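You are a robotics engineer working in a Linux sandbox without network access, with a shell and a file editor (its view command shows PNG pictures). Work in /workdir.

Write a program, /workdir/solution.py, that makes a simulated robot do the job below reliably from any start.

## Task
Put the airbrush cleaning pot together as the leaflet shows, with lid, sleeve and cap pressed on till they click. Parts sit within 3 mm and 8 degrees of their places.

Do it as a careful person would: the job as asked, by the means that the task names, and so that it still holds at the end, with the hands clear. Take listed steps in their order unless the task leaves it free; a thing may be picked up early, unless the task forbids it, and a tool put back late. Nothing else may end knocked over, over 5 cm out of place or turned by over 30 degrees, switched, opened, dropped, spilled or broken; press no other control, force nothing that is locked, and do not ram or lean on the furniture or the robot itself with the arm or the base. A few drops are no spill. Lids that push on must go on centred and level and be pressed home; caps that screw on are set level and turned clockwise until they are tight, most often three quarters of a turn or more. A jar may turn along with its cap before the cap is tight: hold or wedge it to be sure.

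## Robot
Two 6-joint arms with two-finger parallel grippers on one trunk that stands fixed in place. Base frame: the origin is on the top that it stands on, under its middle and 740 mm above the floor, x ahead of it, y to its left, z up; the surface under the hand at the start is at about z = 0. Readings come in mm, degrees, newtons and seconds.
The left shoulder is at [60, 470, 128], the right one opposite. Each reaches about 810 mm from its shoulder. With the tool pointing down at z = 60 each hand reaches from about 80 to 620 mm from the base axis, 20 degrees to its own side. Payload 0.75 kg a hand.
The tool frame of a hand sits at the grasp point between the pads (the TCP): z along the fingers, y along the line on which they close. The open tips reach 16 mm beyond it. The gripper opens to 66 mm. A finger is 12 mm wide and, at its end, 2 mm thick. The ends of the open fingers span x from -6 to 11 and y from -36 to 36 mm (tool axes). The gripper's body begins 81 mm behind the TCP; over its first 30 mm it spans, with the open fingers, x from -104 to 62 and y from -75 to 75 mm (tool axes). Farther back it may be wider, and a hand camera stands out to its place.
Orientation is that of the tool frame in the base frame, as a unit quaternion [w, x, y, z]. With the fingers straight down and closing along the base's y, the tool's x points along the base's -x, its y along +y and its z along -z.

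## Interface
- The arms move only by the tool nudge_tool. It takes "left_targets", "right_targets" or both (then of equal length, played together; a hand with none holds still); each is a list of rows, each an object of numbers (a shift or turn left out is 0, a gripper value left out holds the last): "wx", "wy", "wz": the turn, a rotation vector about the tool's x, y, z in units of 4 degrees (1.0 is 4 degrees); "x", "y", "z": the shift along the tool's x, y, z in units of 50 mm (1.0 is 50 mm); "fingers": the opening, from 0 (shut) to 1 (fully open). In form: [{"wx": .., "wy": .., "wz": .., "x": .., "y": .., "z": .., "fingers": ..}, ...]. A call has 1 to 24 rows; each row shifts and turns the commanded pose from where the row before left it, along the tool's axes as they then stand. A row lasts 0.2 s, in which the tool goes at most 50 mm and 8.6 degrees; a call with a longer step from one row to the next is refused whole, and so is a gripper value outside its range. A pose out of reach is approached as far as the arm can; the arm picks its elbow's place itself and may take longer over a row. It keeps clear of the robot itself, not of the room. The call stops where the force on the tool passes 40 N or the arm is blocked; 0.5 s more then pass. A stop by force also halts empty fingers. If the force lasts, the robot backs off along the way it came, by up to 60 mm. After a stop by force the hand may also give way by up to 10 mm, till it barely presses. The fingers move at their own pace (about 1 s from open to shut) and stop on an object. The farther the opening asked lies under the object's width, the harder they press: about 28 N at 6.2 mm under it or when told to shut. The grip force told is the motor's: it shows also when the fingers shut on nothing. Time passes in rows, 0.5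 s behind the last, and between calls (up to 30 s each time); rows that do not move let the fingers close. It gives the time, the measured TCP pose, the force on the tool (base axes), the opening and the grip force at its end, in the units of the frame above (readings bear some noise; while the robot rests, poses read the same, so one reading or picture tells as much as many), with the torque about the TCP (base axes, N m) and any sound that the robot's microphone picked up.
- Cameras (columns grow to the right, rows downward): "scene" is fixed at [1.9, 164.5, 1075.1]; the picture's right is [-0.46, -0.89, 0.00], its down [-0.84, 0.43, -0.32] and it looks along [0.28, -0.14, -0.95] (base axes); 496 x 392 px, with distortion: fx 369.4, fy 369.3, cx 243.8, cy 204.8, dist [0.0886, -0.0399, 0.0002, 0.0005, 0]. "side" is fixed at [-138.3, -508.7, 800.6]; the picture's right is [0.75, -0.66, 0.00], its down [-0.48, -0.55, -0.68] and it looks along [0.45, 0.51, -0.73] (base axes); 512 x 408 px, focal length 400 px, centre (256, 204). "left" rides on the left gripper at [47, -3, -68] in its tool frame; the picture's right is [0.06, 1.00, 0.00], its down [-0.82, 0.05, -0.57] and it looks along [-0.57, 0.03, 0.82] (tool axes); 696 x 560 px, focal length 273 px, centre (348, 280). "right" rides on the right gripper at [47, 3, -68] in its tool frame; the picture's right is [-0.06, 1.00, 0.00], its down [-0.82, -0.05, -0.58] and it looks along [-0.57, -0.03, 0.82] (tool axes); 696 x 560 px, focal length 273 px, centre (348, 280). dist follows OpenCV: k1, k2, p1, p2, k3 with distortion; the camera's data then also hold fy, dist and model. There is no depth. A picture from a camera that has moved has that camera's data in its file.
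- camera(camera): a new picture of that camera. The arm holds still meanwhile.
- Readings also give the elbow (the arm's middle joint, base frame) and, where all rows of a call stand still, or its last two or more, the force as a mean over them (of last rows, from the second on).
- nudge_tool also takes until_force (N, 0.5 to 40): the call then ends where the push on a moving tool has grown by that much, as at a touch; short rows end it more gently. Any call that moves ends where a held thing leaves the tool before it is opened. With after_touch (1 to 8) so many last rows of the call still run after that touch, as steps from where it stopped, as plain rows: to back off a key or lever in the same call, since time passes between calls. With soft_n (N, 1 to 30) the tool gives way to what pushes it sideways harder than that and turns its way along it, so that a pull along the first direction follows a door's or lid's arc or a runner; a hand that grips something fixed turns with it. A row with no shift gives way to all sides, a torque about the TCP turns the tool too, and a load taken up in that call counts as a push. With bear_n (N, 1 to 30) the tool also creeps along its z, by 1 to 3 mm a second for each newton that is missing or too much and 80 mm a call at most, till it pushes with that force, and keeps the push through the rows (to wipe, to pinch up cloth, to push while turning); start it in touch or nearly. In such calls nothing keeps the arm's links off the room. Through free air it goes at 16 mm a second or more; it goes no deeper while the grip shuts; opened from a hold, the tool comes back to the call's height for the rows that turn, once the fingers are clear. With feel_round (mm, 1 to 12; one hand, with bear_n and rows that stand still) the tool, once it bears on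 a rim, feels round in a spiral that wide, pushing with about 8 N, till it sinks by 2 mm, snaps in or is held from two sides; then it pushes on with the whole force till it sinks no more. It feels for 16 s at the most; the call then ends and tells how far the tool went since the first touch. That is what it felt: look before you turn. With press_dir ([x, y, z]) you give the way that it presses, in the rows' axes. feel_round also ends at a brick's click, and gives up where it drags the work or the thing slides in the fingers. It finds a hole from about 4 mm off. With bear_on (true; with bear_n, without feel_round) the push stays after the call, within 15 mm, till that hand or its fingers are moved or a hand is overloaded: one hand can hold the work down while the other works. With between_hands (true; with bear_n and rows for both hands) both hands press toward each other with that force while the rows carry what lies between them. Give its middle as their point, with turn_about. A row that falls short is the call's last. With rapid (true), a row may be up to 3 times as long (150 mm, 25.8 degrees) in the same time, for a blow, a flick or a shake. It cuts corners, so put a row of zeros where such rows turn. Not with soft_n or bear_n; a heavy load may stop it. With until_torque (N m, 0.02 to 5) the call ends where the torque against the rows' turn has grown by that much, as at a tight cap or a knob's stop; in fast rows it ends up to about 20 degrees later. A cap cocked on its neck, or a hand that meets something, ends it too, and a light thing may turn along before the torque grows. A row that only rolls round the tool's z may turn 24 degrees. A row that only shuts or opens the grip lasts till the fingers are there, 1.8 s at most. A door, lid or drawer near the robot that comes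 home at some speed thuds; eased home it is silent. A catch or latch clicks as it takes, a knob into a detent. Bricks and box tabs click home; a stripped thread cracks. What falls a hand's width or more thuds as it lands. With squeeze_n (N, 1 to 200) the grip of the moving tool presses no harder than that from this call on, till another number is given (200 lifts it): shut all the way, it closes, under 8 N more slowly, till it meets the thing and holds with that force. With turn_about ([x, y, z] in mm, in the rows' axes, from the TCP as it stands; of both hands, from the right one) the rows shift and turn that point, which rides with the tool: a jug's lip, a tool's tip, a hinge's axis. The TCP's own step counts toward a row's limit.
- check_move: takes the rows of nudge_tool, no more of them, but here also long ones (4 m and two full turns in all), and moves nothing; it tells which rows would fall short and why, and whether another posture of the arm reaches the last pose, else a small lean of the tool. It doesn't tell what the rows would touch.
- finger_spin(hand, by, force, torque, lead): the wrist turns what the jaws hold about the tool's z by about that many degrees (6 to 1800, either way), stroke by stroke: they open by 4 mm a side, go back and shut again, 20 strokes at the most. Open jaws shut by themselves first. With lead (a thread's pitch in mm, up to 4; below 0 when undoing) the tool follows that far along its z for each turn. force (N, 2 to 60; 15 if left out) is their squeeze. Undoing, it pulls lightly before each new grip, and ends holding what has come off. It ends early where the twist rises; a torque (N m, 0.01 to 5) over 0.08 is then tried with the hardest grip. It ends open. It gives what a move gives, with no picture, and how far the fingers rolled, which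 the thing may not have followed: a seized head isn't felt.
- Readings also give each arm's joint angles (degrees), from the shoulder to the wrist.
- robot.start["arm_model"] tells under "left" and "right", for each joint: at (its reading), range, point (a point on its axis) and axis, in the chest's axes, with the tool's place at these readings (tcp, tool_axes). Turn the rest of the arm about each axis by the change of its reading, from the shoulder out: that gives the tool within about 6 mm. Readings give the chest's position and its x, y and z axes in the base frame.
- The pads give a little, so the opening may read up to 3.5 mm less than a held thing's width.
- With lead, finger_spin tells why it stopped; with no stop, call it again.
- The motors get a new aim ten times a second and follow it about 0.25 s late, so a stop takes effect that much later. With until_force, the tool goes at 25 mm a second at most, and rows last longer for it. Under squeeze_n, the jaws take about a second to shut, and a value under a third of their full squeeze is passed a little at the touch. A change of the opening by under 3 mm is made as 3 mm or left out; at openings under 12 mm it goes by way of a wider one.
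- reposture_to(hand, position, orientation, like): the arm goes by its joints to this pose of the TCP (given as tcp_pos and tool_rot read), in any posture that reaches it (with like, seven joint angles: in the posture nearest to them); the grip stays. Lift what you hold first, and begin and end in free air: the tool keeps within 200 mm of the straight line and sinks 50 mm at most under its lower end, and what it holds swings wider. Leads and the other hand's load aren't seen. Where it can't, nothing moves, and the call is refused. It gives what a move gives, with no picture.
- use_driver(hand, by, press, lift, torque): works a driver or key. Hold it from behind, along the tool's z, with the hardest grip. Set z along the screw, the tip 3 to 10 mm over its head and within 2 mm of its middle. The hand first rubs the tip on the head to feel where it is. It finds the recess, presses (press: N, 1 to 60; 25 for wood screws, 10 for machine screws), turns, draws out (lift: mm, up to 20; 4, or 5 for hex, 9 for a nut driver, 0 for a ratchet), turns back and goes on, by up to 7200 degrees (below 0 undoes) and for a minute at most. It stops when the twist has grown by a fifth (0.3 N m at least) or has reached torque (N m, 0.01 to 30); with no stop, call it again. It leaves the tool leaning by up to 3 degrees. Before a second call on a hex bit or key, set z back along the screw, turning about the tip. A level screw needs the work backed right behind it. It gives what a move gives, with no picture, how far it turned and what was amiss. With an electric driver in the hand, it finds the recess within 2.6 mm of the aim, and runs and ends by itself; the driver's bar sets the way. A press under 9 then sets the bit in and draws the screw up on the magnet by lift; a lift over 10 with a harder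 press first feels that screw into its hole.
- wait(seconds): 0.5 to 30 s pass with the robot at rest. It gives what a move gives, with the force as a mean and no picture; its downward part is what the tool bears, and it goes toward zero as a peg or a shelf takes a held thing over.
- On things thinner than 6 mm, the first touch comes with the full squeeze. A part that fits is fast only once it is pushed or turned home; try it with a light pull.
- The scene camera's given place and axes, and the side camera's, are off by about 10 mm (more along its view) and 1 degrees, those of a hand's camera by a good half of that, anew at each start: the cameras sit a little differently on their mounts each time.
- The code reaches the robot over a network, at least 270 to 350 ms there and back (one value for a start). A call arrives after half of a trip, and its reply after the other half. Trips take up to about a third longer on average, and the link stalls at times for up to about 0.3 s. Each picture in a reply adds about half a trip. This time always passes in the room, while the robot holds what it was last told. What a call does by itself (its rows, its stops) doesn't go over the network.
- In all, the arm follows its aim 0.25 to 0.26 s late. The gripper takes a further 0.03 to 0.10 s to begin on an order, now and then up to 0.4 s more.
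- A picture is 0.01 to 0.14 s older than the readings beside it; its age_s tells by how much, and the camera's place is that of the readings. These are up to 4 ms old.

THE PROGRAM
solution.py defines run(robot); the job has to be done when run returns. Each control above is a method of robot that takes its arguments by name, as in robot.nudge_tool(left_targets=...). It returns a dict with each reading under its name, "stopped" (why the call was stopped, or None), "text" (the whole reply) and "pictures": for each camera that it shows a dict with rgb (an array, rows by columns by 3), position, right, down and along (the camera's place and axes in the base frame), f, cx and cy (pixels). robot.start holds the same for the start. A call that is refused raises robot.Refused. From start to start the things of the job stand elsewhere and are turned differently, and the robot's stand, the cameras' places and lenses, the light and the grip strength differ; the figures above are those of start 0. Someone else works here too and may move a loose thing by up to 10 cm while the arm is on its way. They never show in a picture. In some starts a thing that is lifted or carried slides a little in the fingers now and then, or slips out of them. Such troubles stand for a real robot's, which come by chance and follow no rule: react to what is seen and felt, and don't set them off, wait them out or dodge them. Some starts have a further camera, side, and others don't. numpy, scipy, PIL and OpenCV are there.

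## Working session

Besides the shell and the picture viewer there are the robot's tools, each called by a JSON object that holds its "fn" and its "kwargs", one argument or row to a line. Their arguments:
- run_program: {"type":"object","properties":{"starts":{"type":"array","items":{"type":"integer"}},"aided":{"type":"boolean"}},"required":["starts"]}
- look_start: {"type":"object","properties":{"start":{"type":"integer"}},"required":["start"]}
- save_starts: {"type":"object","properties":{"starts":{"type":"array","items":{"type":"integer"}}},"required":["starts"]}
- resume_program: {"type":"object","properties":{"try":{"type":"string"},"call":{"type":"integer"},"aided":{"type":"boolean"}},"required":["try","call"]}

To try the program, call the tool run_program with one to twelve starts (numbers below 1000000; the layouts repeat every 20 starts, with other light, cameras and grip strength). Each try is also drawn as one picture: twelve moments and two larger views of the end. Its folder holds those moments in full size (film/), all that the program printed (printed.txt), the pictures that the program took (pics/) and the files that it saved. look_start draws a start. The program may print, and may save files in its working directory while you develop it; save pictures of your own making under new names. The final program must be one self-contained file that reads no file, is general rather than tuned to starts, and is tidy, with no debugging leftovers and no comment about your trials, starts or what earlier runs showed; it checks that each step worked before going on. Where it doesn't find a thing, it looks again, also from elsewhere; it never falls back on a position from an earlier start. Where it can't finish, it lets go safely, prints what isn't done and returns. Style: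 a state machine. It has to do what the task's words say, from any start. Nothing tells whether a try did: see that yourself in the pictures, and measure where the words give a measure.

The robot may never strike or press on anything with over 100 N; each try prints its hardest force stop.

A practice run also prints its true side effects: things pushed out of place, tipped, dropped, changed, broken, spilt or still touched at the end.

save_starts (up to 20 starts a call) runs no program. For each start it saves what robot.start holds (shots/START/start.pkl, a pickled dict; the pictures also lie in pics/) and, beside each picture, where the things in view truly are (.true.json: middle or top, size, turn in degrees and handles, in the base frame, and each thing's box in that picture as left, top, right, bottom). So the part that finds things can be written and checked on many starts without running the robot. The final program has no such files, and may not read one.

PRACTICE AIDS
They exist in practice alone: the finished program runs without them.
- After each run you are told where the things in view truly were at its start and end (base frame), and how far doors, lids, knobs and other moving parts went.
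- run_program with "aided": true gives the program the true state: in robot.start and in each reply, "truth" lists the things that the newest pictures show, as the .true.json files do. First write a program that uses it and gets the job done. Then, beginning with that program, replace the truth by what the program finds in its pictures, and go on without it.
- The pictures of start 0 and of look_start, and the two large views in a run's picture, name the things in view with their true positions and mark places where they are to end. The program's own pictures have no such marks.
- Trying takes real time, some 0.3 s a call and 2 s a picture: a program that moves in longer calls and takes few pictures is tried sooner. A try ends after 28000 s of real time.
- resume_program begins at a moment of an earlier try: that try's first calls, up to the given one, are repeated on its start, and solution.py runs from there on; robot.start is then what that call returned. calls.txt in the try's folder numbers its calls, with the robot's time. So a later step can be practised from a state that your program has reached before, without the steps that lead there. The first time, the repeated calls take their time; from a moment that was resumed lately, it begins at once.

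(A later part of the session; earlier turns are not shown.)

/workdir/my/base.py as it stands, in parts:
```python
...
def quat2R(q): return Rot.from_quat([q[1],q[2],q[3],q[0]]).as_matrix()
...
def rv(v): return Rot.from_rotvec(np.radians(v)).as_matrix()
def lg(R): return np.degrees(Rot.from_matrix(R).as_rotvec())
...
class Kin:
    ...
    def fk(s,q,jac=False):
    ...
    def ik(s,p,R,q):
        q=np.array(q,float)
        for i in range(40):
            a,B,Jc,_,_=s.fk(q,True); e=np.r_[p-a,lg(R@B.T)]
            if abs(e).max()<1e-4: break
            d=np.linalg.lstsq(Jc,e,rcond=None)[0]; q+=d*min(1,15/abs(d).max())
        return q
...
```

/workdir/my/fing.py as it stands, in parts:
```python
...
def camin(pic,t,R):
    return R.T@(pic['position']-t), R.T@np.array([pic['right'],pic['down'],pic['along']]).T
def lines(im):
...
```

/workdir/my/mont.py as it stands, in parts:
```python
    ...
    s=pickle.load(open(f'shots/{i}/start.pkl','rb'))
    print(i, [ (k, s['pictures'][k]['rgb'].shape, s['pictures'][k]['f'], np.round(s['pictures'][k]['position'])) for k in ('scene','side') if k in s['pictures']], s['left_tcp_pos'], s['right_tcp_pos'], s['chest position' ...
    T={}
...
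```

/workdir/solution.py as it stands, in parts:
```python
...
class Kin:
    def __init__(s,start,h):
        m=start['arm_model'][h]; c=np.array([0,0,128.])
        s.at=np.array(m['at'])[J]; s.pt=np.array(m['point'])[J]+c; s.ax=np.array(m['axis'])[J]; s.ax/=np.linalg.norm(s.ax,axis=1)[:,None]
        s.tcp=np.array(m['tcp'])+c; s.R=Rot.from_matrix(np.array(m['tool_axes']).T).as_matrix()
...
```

```bash
cd /workdir; cat my/s15.txt | head -2; cat > my/a4.py <<'E'
import sys; sys.path.insert(0,'my')
from base import *
for st in (10,15,4):
  D=pickle.load(open(f'runs/004_start{st}/log.pkl','rb'))
  for h in ('left','right'):
    K=Kin(D['start'],h); first=True; rowsA=[];rowsb=[];meta=[];TQ=[];SS=[]
    for hh,p,R,r in D['calls']:
        if hh!=h: continue
        q=np.array(r[h+'_joint angles'])[J]; q=K.ik(np.array(r[h+'_tcp_pos']),quat2R(r[h+'_tool_rot']),q); qc=K.ik(p,R,q)
        _,_,Jc,A,P=K.fk(q,True); Ji=np.linalg.inv(Jc)
        tq=Jc.T@np.r_[np.array(r[h+'_wrist_force'])/1000*57.3,r[h+'_torque']]
        G=np.zeros((6,6)); G[:3,:3]=np.eye(3); G[3:,3:]=np.eye(3); G[:3,3:]=np.radians(np.cross(np.eye(3),p-K.tcp)).T
        M=Ji@G
        tau=np.array([A[j]@np.cross(P[5]-P[j],[0,0,-1]) if j<3 else A[j]@np.cross(p-P[j],[0,0,-1]) for j in range(6)])/500
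        if abs(q[4])>25 and not first:
          w=lg(Rp.T@R); qb=K.ik(p+(pp-p)*.1,R@rv(-w*.1),qc); SS.append(qc-qb); TQ.append(tq)
          for j in range(6):
            a=np.zeros(6+6+6); a[:6]=M[j]; a[6+j]=tq[j]; a[12+j]=tau[j]
            rowsA.append(a); rowsb.append((q-qc)[j]); meta.append(j)
        first=False; pp,Rp=p,R
    A=np.array(rowsA);b=np.array(rowsb);meta=np.array(meta);TQ=np.array(TQ);SS=np.array(SS)
    x=np.linalg.lstsq(np.vstack([A,1e-2*np.eye(18)]),np.r_[b,np.zeros(18)],rcond=None)[0]; res=b-A@x
    print(st,h,'E',x[:6],'deg/Nm',x[6:12],'sag',x[12:],'rms',np.array([res[meta==j].std() for j in range(6)]))
    if st==10:
      for j in range(6): print('   tq',j,np.sort(TQ[SS[:,j]>.3,j]),np.sort(TQ[SS[:,j]<-.3,j]))
E
OMP_NUM_THREADS=1 python3 my/a4.py
```

```text
0 18 163 163 269 241 214 251 226 323 279 274 275 195 285 206 212 283 421 258 272 192 300 343 206 236 207 320 215 197 281 348 280 182 345 223 366 271 216 248 184 184 259 360 303 278 223 261 372 258 236 251 
LM 970 res [0.17 0.6 ]
10 left E [ 0.68 -0.8   7.78 -1.26 -0.87  0.06] deg/Nm [ 0.08 -0.62  0.11  0.09 -0.03  3.04] sag [ 0.    1.51  1.25  2.8   1.91 -3.85] rms [0.19 0.57 0.22 0.15 0.2  0.31]
   tq 0 [-1.33 -0.81 -0.66 -0.22 -0.15  0.11  0.34  0.43] [-0.57 -0.13 -0.05  0.03  0.07  0.13  0.39  0.4   0.52  0.63  0.65  1.22]
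   tq 1 [0.54 0.97 1.32 1.51 1.53 1.58 1.77 2.09 2.33 2.38 2.38 2.65 2.72 2.86 3.25] [-0.67 -0.52 -0.52 -0.47 -0.45 -0.18 -0.09 -0.06 -0.02]
   tq 2 [-4.73 -4.39 -4.36 -4.33 -4.31 -4.16 -3.98 -3.98 -3.79] [3.38 4.03 4.45 4.61 4.89 5.01 5.04 5.22 5.45 5.49 5.61 5.62 5.79 5.96 6.11 6.56]
   tq 3 [-0.44 -0.43 -0.39 -0.32 -0.23 -0.2  -0.17  0.19  0.26  0.33  0.36] [-0.25 -0.14 -0.08 -0.04  0.04  0.1   0.11  0.17  0.21  0.29  0.4 ]
   tq 4 [-3.66 -3.26 -3.16 -3.03 -2.94 -2.93 -2.57 -0.99  1.15  2.49  2.91  3.02  3.4   3.56  3.96] [-2.62 -2.59 -2.11  2.46  2.97  3.35  4.01  4.48]
   tq 5 [-0.06 -0.06 -0.06 -0.04 -0.03 -0.03 -0.02 -0.01 -0.    0.01  0.02  0.03  0.06] [-0.04 -0.03 -0.03 -0.01  0.01  0.01  0.01  0.03  0.03  0.03  0.04  0.04  0.07]
10 right E [-0.57 -0.61  5.58  0.59 -0.44  0.02] deg/Nm [ 0.05 -0.77  0.11  0.37 -0.01  0.9 ] sag [ 0.    1.34  0.78  1.82  0.93 -8.42] rms [0.17 0.61 0.27 0.13 0.28 0.27]
   tq 0 [-1.11 -0.96 -0.76 -0.54 -0.5  -0.43 -0.37 -0.12  0.03  0.17  0.2   0.28  0.68] [-0.96 -0.31 -0.29 -0.22  0.09  0.16  0.19  0.21  0.24  0.28  0.3   0.66]
   tq 1 [-0.92  0.92  1.    1.15  1.19  1.63  1.71  1.78  1.85  1.86  2.01  2.14] [-0.75 -0.64 -0.49 -0.42 -0.41 -0.38 -0.02  0.01  0.06  0.41]
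   tq 2 [-4.71 -4.7  -4.32 -4.1  -3.95 -3.89 -3.88 -3.82 -3.74 -3.62 -3.57] [2.63 4.11 4.28 4.28 4.35 4.48 4.56 4.87 4.9  4.96 5.   5.08]
   tq 3 [-0.54 -0.32 -0.25 -0.22 -0.21 -0.17 -0.17 -0.07  0.04  0.07  0.15  0.28  0.32] [-0.25 -0.22 -0.18 -0.08 -0.03  0.02  0.06  0.08  0.11  0.23]
   tq 4 [-3.58 -3.23 -2.62 -2.5  -2.49 -1.95  2.39  2.55  2.55  2.68  2.69  2.99] [-3.42 -2.99 -2.71 -2.65 -2.47 -2.42 -2.28 -2.07  0.81  1.65  2.62  3.67  3.96]
   tq 5 [-0.05 -0.05 -0.04 -0.03 -0.02 -0.02 -0.01 -0.    0.01  0.03  0.07] [-0.06 -0.04 -0.03 -0.02  0.    0.    0.01  0.02  0.02  0.03  0.04  0.04  0.05  0.06]
15 left E [ 0.31 -1.54  9.5  -1.   -0.75 -0.07] deg/Nm [ 0.05 -0.77  0.14  0.28 -0.03  5.22] sag [ 0.    1.15  1.32  1.31  2.28 -1.28] rms [0.16 0.75 0.31 0.16 0.28 0.25]
15 right E [ 0.27  0.2   1.49 -0.39 -0.44 -0.01] deg/Nm [ 0.2  -0.67  0.09  0.77  0.01  1.09] sag [0.   1.05 0.17 0.7  2.06 4.24] rms [0.15 0.75 0.29 0.22 0.23 0.31]
4 left E [-1.07  1.08  5.09 -0.82 -0.3  -0.04] deg/Nm [ 0.01 -0.99  0.09  0.17 -0.01  4.15] sag [-0.    0.99  0.39  1.05  2.79 -7.04] rms [0.2  0.45 0.37 0.2  0.3  0.28]
4 right E [ 0.46 -0.17  2.08  0.06 -0.44  0.2 ] deg/Nm [ 0.23 -0.51  0.07  0.34  0.05 -0.03] sag [-0.    1.    0.25  0.76  2.14 22.49] rms [0.17 0.57 0.32 0.19 0.31 0.21]
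```

```bash
cd /workdir; mkdir -p src; cat > src/a_geometry.py <<'E'
"""Puts the airbrush cleaning pot together: lid, inlet sleeve, rest, felt filter, cap.

Lengths are in mm and angles in degrees.  A pose is a 4 x 4 matrix in the base frame.
"""
import itertools

import cv2
import numpy as np
from scipy.spatial.transform import Rotation

SIDES = ("left", "right")
EX, EY, EZ = np.eye(3)


# ---------------------------------------------------------------------------- geometry

def turn(vector):
    """Rotation matrix (or matrices) of a rotation vector."""
    return Rotation.from_rotvec(np.radians(vector)).as_matrix()


def turn_of(matrix):
    """Rotation vector (or vectors) of a rotation matrix."""
    return np.degrees(Rotation.from_matrix(matrix).as_rotvec())


def about(axis, angle):
    """Rotation matrix (or matrices) about axis number 0, 1 or 2."""
    angle = np.radians(angle)
    i, j = (axis + 1) % 3, (axis + 2) % 3
    matrix = np.zeros(np.shape(angle) + (3, 3))
    matrix[..., axis, axis] = 1
    matrix[..., i, i] = matrix[..., j, j] = np.cos(angle)
    matrix[..., j, i] = np.sin(angle)
    matrix[..., i, j] = -np.sin(angle)
    return matrix


def pose(position=(0, 0, 0), axes=np.eye(3)):
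    shape = np.broadcast_shapes(np.shape(position)[:-1], np.shape(axes)[:-2])
    matrix = np.zeros(shape + (4, 4))
    matrix[..., :3, :3], matrix[..., :3, 3], matrix[..., 3, 3] = axes, position, 1
    return matrix


def inverse(frame):
    axes = np.swapaxes(frame[..., :3, :3], -1, -2)
    return pose(-(axes @ frame[..., :3, 3:])[..., 0], axes)


def apply(frame, points):
    """Points (n x 3, or one) given in the frame's axes, in the axes that the frame is given in."""
    if frame.ndim > 2:
        return points @ np.swapaxes(frame[..., :3, :3], -1, -2) + frame[..., None, :3, 3]
    return points @ frame[:3, :3].T + frame[:3, 3]


def shifted(frame, shift):
    return pose(frame[..., :3, 3] + shift, frame[..., :3, :3])


def between(first, second, share):
    """The pose that lies the given share of the way from one pose to another."""
    step = turn_of(first[:3, :3].T @ second[:3, :3])
    share = np.asarray(share, float)[..., None]
    return pose(first[:3, 3] + share * (second[:3, 3] - first[:3, 3]), first[:3, :3] @ turn(share * step))


def gap(first, second):
    """Distance and angle from one pose to another."""
    return size(second[:3, 3] - first[:3, 3]), size(turn_of(first[:3, :3].T @ second[:3, :3]))


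def size(vector):
    return np.linalg.norm(vector, axis=-1)


def unit(vector):
    return vector / (size(vector)[..., None] + 1e-12)


def heading(vector):
    return np.degrees(np.arctan2(vector[..., 1], vector[..., 0]))


def wrapped(angle):
    return (angle + 180) % 360 - 180


def angle_between(first, second):
    return np.degrees(np.arccos(np.clip(np.sum(unit(first) * unit(second), -1), -1, 1)))


def hand_axes(azimuth, lean=0.0):
    """Tool axes with the fingers down and the camera facing the azimuth; leaning lowers the camera."""
    return about(2, azimuth) @ about(1, 180 - np.asarray(lean, float))


E
cat > src/b_chain.py <<'E'
# ---------------------------------------------------------------------------- kinematics

class Chain:
    """One arm's kinematics, as its motors read them or, given a fit, as they truly are.

    A fit holds six joint offsets, the foot's shift (3) and tilt (2) and two link length errors.
    """

    JOINTS = [0, 1, 3, 4, 5, 6]
    NO_FIT = np.zeros(13)

    def __init__(self, start, side):
        model = start["arm_model"][side]
        chest = pose(start["chest position"], np.array(start["chest axes"]).T)
        points = apply(chest, np.array(model["point"]))[self.JOINTS]
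        way = np.sign(model["axis"][0][2])
        self.signs = np.array([way, 1, 1, way, 1, way])
        self.low, self.high = np.sort(np.array(model["range"])[self.JOINTS] * self.signs[:, None]).T
        self.shoulder = points[1]
        upper = points[2] - points[1]
        self.upper, self.fore = size(upper), size(points[4] - points[2])
        self.hand = size(apply(chest, np.array(model["tcp"])) - points[4])
        at = np.array(model["at"])[self.JOINTS] * self.signs
        upper = (about(2, at[0]) @ about(1, at[1])).T @ upper
        self.crook = np.degrees(np.arctan2(upper[0], upper[2]))

    def foot(self, fit):
        return pose(self.shoulder + fit[6:9], about(0, fit[9]) @ about(1, fit[10]))

    def links(self, joints, fit=NO_FIT):
        """Elbow, wrist and tool pose at these joint readings."""
        q = np.moveaxis(joints + fit[:6], -1, 0)
        foot = self.foot(fit)
        waist = foot[:3, :3] @ about(2, q[0])
        elbow = foot[:3, 3] + (waist @ about(1, q[1] + self.crook))[..., 2] * (self.upper + fit[11])
        fore = waist @ about(1, q[1] + q[2])
        wrist = elbow + fore[..., 2] * (self.fore + fit[12])
        axes = fore @ about(2, q[3]) @ about(1, q[4]) @ about(2, q[5])
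        return elbow, wrist, pose(wrist + axes[..., 2] * self.hand, axes)

    def tool(self, joints, fit=NO_FIT):
        return self.links(joints, fit)[2]

    def joints(self, tool, fit=NO_FIT):
        """Joint readings at which the tool has this pose; out of reach, the elbow comes out straight."""
        tool = inverse(self.foot(fit)) @ tool
        wrist = tool[..., :3, 3] - tool[..., :3, 2] * self.hand
        upper, fore = self.upper + fit[11], self.fore + fit[12]
        bend = np.arccos(np.clip((size(wrist) ** 2 - upper ** 2 - fore ** 2) / (2 * upper * fore), -1, 1))
        rise = np.arctan2(size(wrist[..., :2]), wrist[..., 2])
        rise -= np.arctan2(fore * np.sin(bend), upper + fore * np.cos(bend))
        q = [heading(wrist), np.degrees(rise) - self.crook, np.degrees(bend) + self.crook]
        m = np.swapaxes(about(2, q[0]) @ about(1, q[1] + q[2]), -1, -2) @ tool[..., :3, :3]
        q += [heading(m[..., :2, 2]), np.degrees(np.arccos(np.clip(m[..., 2, 2], -1, 1))),
              np.degrees(np.arctan2(m[..., 2, 1], -m[..., 2, 0]))]
        return np.stack(q, -1) - fit[:6]

    def jacobian(self, joints, point=np.zeros(3)):
        """Shift of a point of the tool and turn of the tool for each degree of each joint (6 x 6)."""
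        tools = self.tool(joints + np.vstack([np.zeros(6), np.eye(6) * 0.01]))
        places = apply(tools, np.array([point], float))[:, 0]
        return np.hstack([places[1:] - places[0], turn_of(tools[1:, :3, :3] @ tools[0, :3, :3].T)]).T / 0.01


def read_pose(reply, side):
    w, x, y, z = reply[side + "_tool_rot"]
    return pose(reply[side + "_tcp_pos"], Rotation.from_quat([x, y, z, w]).as_matrix())


def camera_pose(picture):
    axes = np.array([picture["right"], picture["down"], picture["along"]]).T
    return pose(picture["position"], Rotation.from_matrix(axes).as_matrix())


def rows_along(poses):
    """Rows for nudge_tool that lead from the first pose through the others."""
    rows = []
    for step in inverse(poses[:-1]) @ poses[1:]:
        values = np.r_[step[:3, 3] / 50, turn_of(step[:3, :3]) / 4]
        rows.append(dict(zip(("x", "y", "z", "wx", "wy", "wz"), map(float, values))))
    return rows


E
cat > my/dev.py <<'E'
import pickle, os, time
np.set_printoptions(precision=2, suppress=True, linewidth=160)
class Dev:
    def __init__(s,robot):
        s.r=robot; s.last=robot.start; s.shots=[]; s.calls=[]; s.start=dict(robot.start)
        s.ch={h:Chain(robot.start,h) for h in SIDES}
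        s.qc={h:s.ch[h].joints(read_pose(s.last,h)) for h in SIDES}
    def q(s,h): return s.ch[h].joints(read_pose(s.last,h))
    def goq(s,h,q,still=1,tag='',**kw):
        c=s.ch[h]; q0=s.qc[h]
        for n in range(1,200):
            P=c.tool(q0+np.linspace(0,1,n+1)[:,None]*(q-q0))
            g=np.array([gap(a,b) for a,b in zip(P[:-1],P[1:])])
            if g[:,0].max()<30 and g[:,1].max()<6: break
        rows=rows_along(P)+[dict(x=0.)]*still
        for i in range(0,len(rows),24):
            s.last=s.r.nudge_tool(**{h+'_targets':rows[i:i+24]},**kw)
            if s.last['stopped']: print('STOP',s.last['stopped']); break
        s.qc[h]=q.copy(); s.calls.append((tag,h,q.copy(),s.q(h),{k:v for k,v in s.last.items() if k!='pictures'}))
    def go(s,h,T,**kw): s.goq(h,s.ch[h].joints(T),**kw)
    def grip(s,h,mm,**kw): s.last=s.r.nudge_tool(**{h+'_targets':[dict(fingers=mm/66)]},**kw)
    def shot(s,c,tag=''):
        r=s.r.camera(camera=c); p=r['pictures'][c]
        s.shots.append(dict(tag=tag,cam=c,pic=p,read={k:v for k,v in s.last.items() if k!='pictures'},truth=r.get('truth'))); return p
    def save(s): pickle.dump(dict(start=s.start,shots=s.shots,calls=s.calls),open('log.pkl','wb'))
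E
cat > my/e3.py <<'E'
def run(robot):
    b=Dev(robot)
    b.go('right',pose([280,-400,280],hand_axes(0)))
    h='left'; b.go(h,pose([300,60,170],hand_axes(-50,15)))
    d=np.array([.18,.9,.42,.13,.22,.22])
    for j in range(5):
        e=np.eye(6)[j]; st=max(d[j]/2,.1)
        b.goq(h,b.qc[h]+e*2,tag='pre')
        for k in [1]*2+[-1]*9+[1]*9: b.goq(h,b.qc[h]+e*k*st,still=0,tag='j%d'%j)
        for k in range(2): b.goq(h,b.qc[h],still=4,tag='j%d'%j)
    b.go('left',pose([300,120,200],hand_axes(0)))
    b.go('right',pose([280,-170,230],hand_axes(90,52)))
    b.shot('right','side66'); b.grip('left',20); b.shot('right','side20')
    b.go('left',pose([300,120,200],hand_axes(-90))); b.shot('right','back20'); b.grip('left',66); b.shot('right','back66')
    b.shot('left','other')
    b.save()
E
cat src/a_geometry.py src/b_chain.py my/dev.py my/e3.py > solution.py; python3 - <<'E'
exec(open('/workdir/solution.py').read())
s=pickle.load(open('/workdir/shots/10/start.pkl','rb'))
for h in SIDES:
    c=Chain(s,h); q=c.joints(read_pose(s,h)); print(c.shoulder,c.upper,c.fore,c.hand,c.crook,q*c.signs,s[h+'_joint angles'],gap(c.tool(q),read_pose(s,h)))
    f=np.random.randn(13); print(c.joints(c.tool(q,f),f)-q)
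print(c.joints(pose([280,-170,230],hand_axes(90,52))), hand_axes(0,30))
E
```

```text
[ 60.  470.2 128.1] 305.88743027460276 300.01353302809525 199.81811729670568 11.219906605528854 [50.84 11.68 70.36 -0.01 98.69 50.73] [50.8, 11.7, 0.0, 70.3, 0.1, 98.8, 50.7] (np.float64(1.3923737144427707e-13), np.float64(9.536613793972917e-15))
[-0. -0.  0. -0. -0. -0.]
[  60.  -469.8  128.1] 305.8713781967839 299.9363932569704 199.82021919715734 11.238644533452993 [51.14 13.82 67.28 -0.   99.64 51.14] [51.2, 13.9, 0.0, 67.2, 0.0, 99.7, 51.1] (np.float64(2.842170943040401e-14), np.float64(9.43019801490567e-15))
[ 0.  0.  0. -0. -0.  0.]
[ 32.9  -16.32 121.74  54.06  54.81 -82.06] [[-0.87  0.    0.5 ]
 [ 0.    1.    0.  ]
 [-0.5   0.   -0.87]]
```

{"fn": "run_program", "kwargs": {
  "starts": [10]
}}

```text
start 10: the program ran to its end; ended at 152 s after 127 calls; force stops 0; side effects: none; picture: runs/005_start10/film.png
truly, at the start (base frame, mm): glass jar middle [361.0, -18.0, 57.0], turned 101.0 degrees; forked rest middle [302.0, 271.0, 18.0], turned -164.0 degrees; felt filter middle [402.0, 72.0, 22.0], turned -23.0 degrees; pot lid middle [318.0, 160.0, 26.0], turned -89.0 degrees; rubber inlet sleeve middle [282.0, -120.0, 26.0], turned -89.0 degrees; filter cap middle [371.0, -126.0, 24.0], turned 159.0 degrees; work board middle [351.0, 11.0, 12.0], turned -89.0 degrees; cleaning pot leaflet middle [633.0, -12.0, 133.0], turned -90.0 degrees
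truly, at the end (base frame, mm): glass jar middle [361.0, -18.0, 57.0], turned 101.0 degrees; forked rest middle [302.0, 271.0, 18.0], turned -164.0 degrees; felt filter middle [402.0, 72.0, 22.0], turned -23.0 degrees; pot lid middle [318.0, 160.0, 26.0], turned -89.0 degrees; rubber inlet sleeve middle [282.0, -120.0, 26.0], turned -89.0 degrees; filter cap middle [371.0, -126.0, 24.0], turned 159.0 degrees; work board middle [351.0, 11.0, 12.0], turned -89.0 degrees; cleaning pot leaflet middle [633.0, -12.0, 133.0], turned -90.0 degrees
```

```bash
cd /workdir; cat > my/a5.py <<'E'
exec(open('src/a_geometry.py').read()+open('src/b_chain.py').read()+open('my/dev.py').read())
D=pickle.load(open('runs/005_start10/log.pkl','rb')); C=D['calls']
for j in range(5):
    I=[i for i,c in enumerate(C) if c[0]=='j%d'%j]; c0=C[I[0]-1]
    print(j,'cmd ',np.array([C[i][2][j]-c0[2][j] for i in I])); print('  read',np.array([C[i][3][j]-c0[3][j] for i in I]))
    print('  others',np.array([C[i][3]-c0[3] for i in I]).std(0))
ims=[s['pic']['rgb'][::-1,::-1] for s in D['shots']]
cv2.imwrite('my/a.png',((np.vstack([np.hstack(ims[:2]),np.hstack(ims[2:4])])[:,:,::-1]/255.)**.6*255).astype(np.uint8))
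E
python3 my/a5.py
```

```text
0 cmd  [ 0.1  0.2  0.1  0.  -0.1 -0.2 -0.3 -0.4 -0.5 -0.6 -0.7 -0.6 -0.5 -0.4 -0.3 -0.2 -0.1  0.   0.1  0.2  0.2  0.2]
  read [ 0.19  0.26  0.27  0.34  0.22  0.07  0.03 -0.04 -0.08 -0.08 -0.2  -0.21 -0.21 -0.22 -0.06 -0.09 -0.03  0.23  0.24  0.27  0.35  0.37]
  others [0.2  0.08 0.13 0.15 0.15 0.21]
1 cmd  [ 0.45  0.9   0.45  0.   -0.45 -0.9  -1.35 -1.8  -2.25 -2.7  -3.15 -2.7  -2.25 -1.8  -1.35 -0.9  -0.45  0.    0.45  0.9   0.9   0.9 ]
  read [ 0.32  0.9   0.93  0.92  0.91  0.84  0.74  0.46 -0.22 -0.79 -1.14 -1.16 -1.2  -1.21 -1.22 -1.16 -0.87 -0.37  0.24  0.82  0.93  0.89]
  others [0.04 0.89 0.16 0.11 0.14 0.08]
2 cmd  [ 0.21  0.42  0.21  0.   -0.21 -0.42 -0.63 -0.84 -1.05 -1.26 -1.47 -1.26 -1.05 -0.84 -0.63 -0.42 -0.21  0.    0.21  0.42  0.42  0.42]
  read [ 0.03  0.09  0.03  0.09  0.19  0.21  0.13 -0.3  -0.36 -0.6  -0.78 -0.77 -0.86 -0.72 -0.59 -0.37 -0.28  0.05  0.44  0.46  0.5   0.48]
  others [0.04 0.06 0.44 0.08 0.11 0.09]
3 cmd  [ 0.1  0.2  0.1  0.  -0.1 -0.2 -0.3 -0.4 -0.5 -0.6 -0.7 -0.6 -0.5 -0.4 -0.3 -0.2 -0.1  0.   0.1  0.2  0.2  0.2]
  read [ 0.   -0.08 -0.08 -0.07 -0.07  0.05 -0.05 -0.04 -0.31 -0.39 -0.39 -0.39 -0.39 -0.39 -0.28 -0.28 -0.29  0.24  0.16  0.24  0.16  0.16]
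  others [0.02 0.05 0.09 0.22 0.06 0.08]
4 cmd  [ 0.11  0.22  0.11  0.   -0.11 -0.22 -0.33 -0.44 -0.55 -0.66 -0.77 -0.66 -0.55 -0.44 -0.33 -0.22 -0.11  0.    0.11  0.22  0.22  0.22]
  read [-0.   -0.   -0.02  0.08  0.11  0.13  0.03 -0.01 -0.22 -0.19 -0.13 -0.25 -0.48 -0.48 -0.28 -0.3   0.04  0.04  0.01 -0.06  0.09 -0.01]
  others [0.03 0.03 0.07 0.09 0.18 0.06]
```

View /workdir/my/a.png

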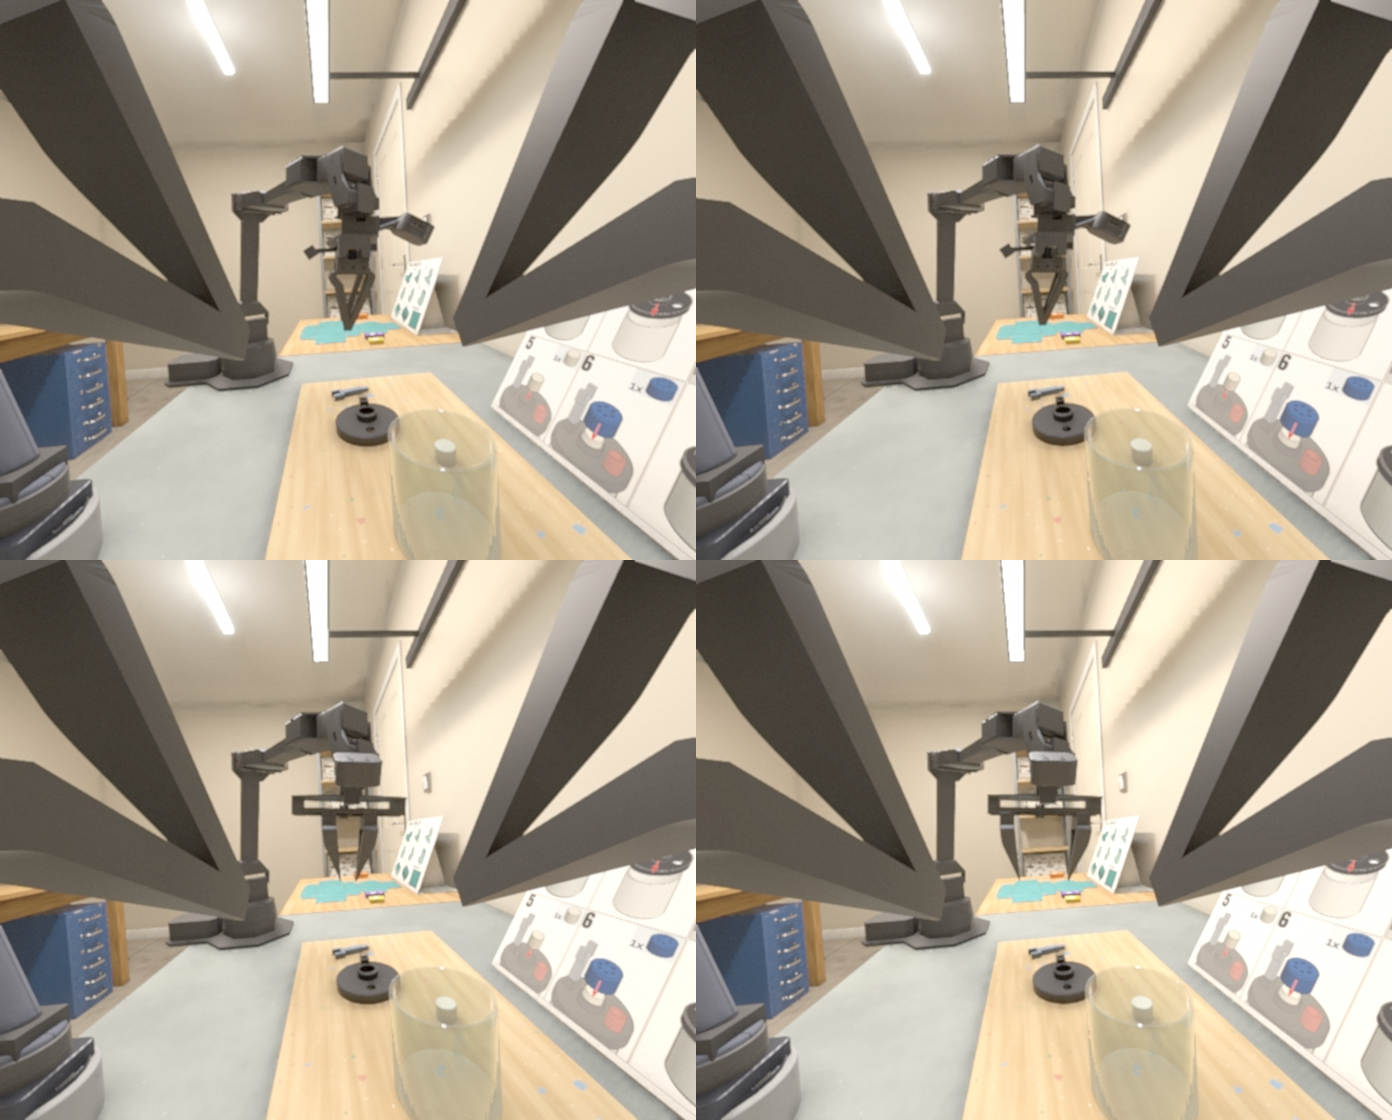

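```bash
cd /workdir; cat > my/a5.py <<'E'
exec(open('src/a_geometry.py').read()+open('src/b_chain.py').read()+open('my/dev.py').read())
D=pickle.load(open('runs/005_start10/log.pkl','rb')); C=D['calls']
for j in (0,3):
    I=[i for i,c in enumerate(C) if c[0]=='j%d'%j]; c0=C[I[0]-1]
    for k in ('left_joint angles',):
        print(np.array([np.array(C[i][4][k])[[0,1,3,4,5,6]]-np.array(c0[4][k])[[0,1,3,4,5,6]] for i in I]).T)
    print(np.array([np.array(C[i][4]['left_tcp_pos'])-c0[4]['left_tcp_pos'] for i in I]).T)
MT=pickle.load(open('my/mounts.pkl','rb')); ch={h:Chain(D['start'],h) for h in SIDES}
off={'left':np.r_[np.array([-1.42,-.46,.59,3.02,.74,-.62])*ch['left'].signs,np.zeros(7)],'right':np.r_[.14,.29,-.27,.49,-.1,1.1,np.zeros(7)]}
out=[]
for s,ax in zip(D['shots'][:4],(0,0,1,1)):
    T={h:ch[h].tool(ch[h].joints(read_pose(s['read'],h)),off[h]) for h in SIDES}
    cam=inverse(T['right']@pose(*MT[(10,'right')]))@T['left']
    u,v=np.meshgrid(np.arange(-130,130,.7),np.arange(-260,30,.7)); P=np.zeros(u.shape+(3,)); P[...,ax]=u; P[...,2]=v
    Q=apply(cam,P.reshape(-1,3)).reshape(P.shape); uv=(Q[...,:2]/Q[...,2:]*273+[347.5,279.5]).astype(np.float32)
    im=cv2.remap(((s['pic']['rgb']/255.)**.6*255).astype(np.uint8),uv[...,0],uv[...,1],cv2.INTER_CUBIC)
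    for a in range(-120,130,20):
        for b in range(-260,30,20): cv2.circle(im,(int((a+130)/.7),int((b+260)/.7)),2 if a*b==0 or (a%100==0 and b%100==0) else 1,(255,0,0),-1)
    out.append(im)
cv2.imwrite('my/a.png',np.hstack(out)[:,:,::-1])
E
python3 my/a5.py
```

```text
[[-0.2 -0.3 -0.4 -0.4 -0.3 -0.2 -0.1  0.   0.   0.   0.1  0.1  0.1  0.1  0.   0.   0.  -0.3 -0.3 -0.3 -0.5 -0.5]
 [ 0.   0.   0.1  0.1  0.1  0.1  0.1  0.1  0.1  0.2  0.2  0.2  0.2  0.2  0.2  0.2  0.2  0.2  0.2  0.2  0.2  0.2]
 [ 0.   0.   0.   0.   0.   0.   0.1  0.1  0.1  0.1  0.1  0.1  0.2  0.2  0.2  0.3  0.3  0.3  0.3  0.4  0.3  0.3]
 [ 0.   0.1  0.1  0.1 -0.1 -0.1 -0.1 -0.1  0.3  0.3  0.3  0.3  0.3  0.3  0.3  0.2  0.2  0.2  0.2 -0.1  0.2  0.2]
 [ 0.   0.   0.   0.   0.   0.   0.   0.  -0.1 -0.1 -0.2 -0.2 -0.2 -0.2 -0.2 -0.4 -0.4 -0.4 -0.4 -0.3 -0.2 -0.2]
 [ 0.   0.   0.1  0.3  0.2  0.2  0.2  0.2 -0.2 -0.2 -0.2 -0.2 -0.2 -0.2 -0.3 -0.1 -0.1 -0.1 -0.2  0.2  0.1  0.1]]
[[ 1.2  2.   2.1  2.1  2.1  1.   0.5  0.4 -0.9 -1.  -1.7 -1.8 -1.9 -2.  -1.2 -0.6 -0.5  1.2  1.7  2.3  2.1  2.2]
 [ 0.7  1.2  1.3  1.3  1.3  0.7  0.5  0.4 -0.7 -0.7 -1.3 -1.3 -1.2 -1.1 -0.6 -0.9 -0.7  0.4  0.9  1.9  1.9  1.9]
 [-0.3 -0.5 -0.6 -0.7 -1.  -1.4 -1.6 -1.8 -1.8 -2.1 -2.2 -2.5 -2.7 -3.  -3.3 -3.1 -3.4 -3.7 -3.9 -3.9 -4.  -4.1]]
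[[ 0.   0.   0.   0.   0.   0.   0.   0.   0.   0.   0.   0.   0.   0.   0.   0.   0.   0.   0.   0.   0.   0. ]
 [ 0.   0.   0.   0.   0.   0.   0.   0.   0.   0.   0.   0.   0.   0.   0.   0.   0.   0.   0.   0.   0.   0. ]
 [ 0.1  0.1  0.1  0.1  0.1  0.1  0.2  0.2  0.2  0.2  0.2  0.2  0.2  0.3  0.3  0.3  0.3  0.3  0.3  0.4  0.4  0.4]
 [ 0.   0.  -0.1 -0.1 -0.1 -0.1 -0.1 -0.1  0.2  0.2  0.2  0.2  0.2  0.2  0.2  0.2  0.2 -0.2 -0.3 -0.3 -0.3 -0.3]
 [ 0.   0.   0.  -0.1 -0.1 -0.1 -0.1 -0.1 -0.1 -0.1 -0.1  0.   0.   0.   0.   0.   0.  -0.1 -0.1 -0.2 -0.2 -0.2]
 [ 0.   0.   0.   0.  -0.1  0.   0.   0.  -0.1 -0.1 -0.1 -0.1 -0.1 -0.1 -0.1 -0.1 -0.1 -0.1 -0.1 -0.1 -0.1 -0.1]]
[[ 0.   0.   0.  -0.2 -0.2 -0.2 -0.2 -0.2 -1.1 -1.1 -1.1 -1.2 -1.3 -1.3 -1.3 -1.1 -1.   0.4  0.3  0.3  0.3  0.2]
 [ 0.1  0.2  0.3  0.4  0.4  0.5  0.6  0.4 -0.1  0.   0.1  0.   0.1  0.2  0.2  0.5  0.6  1.3  1.4  1.4  1.6  1.6]
 [-0.2 -0.4 -0.5 -0.9 -1.  -1.2 -1.3 -1.4 -1.6 -1.7 -1.8 -1.8 -1.9 -2.  -2.1 -2.4 -2.4 -2.3 -2.4 -2.5 -2.8 -2.8]]
```

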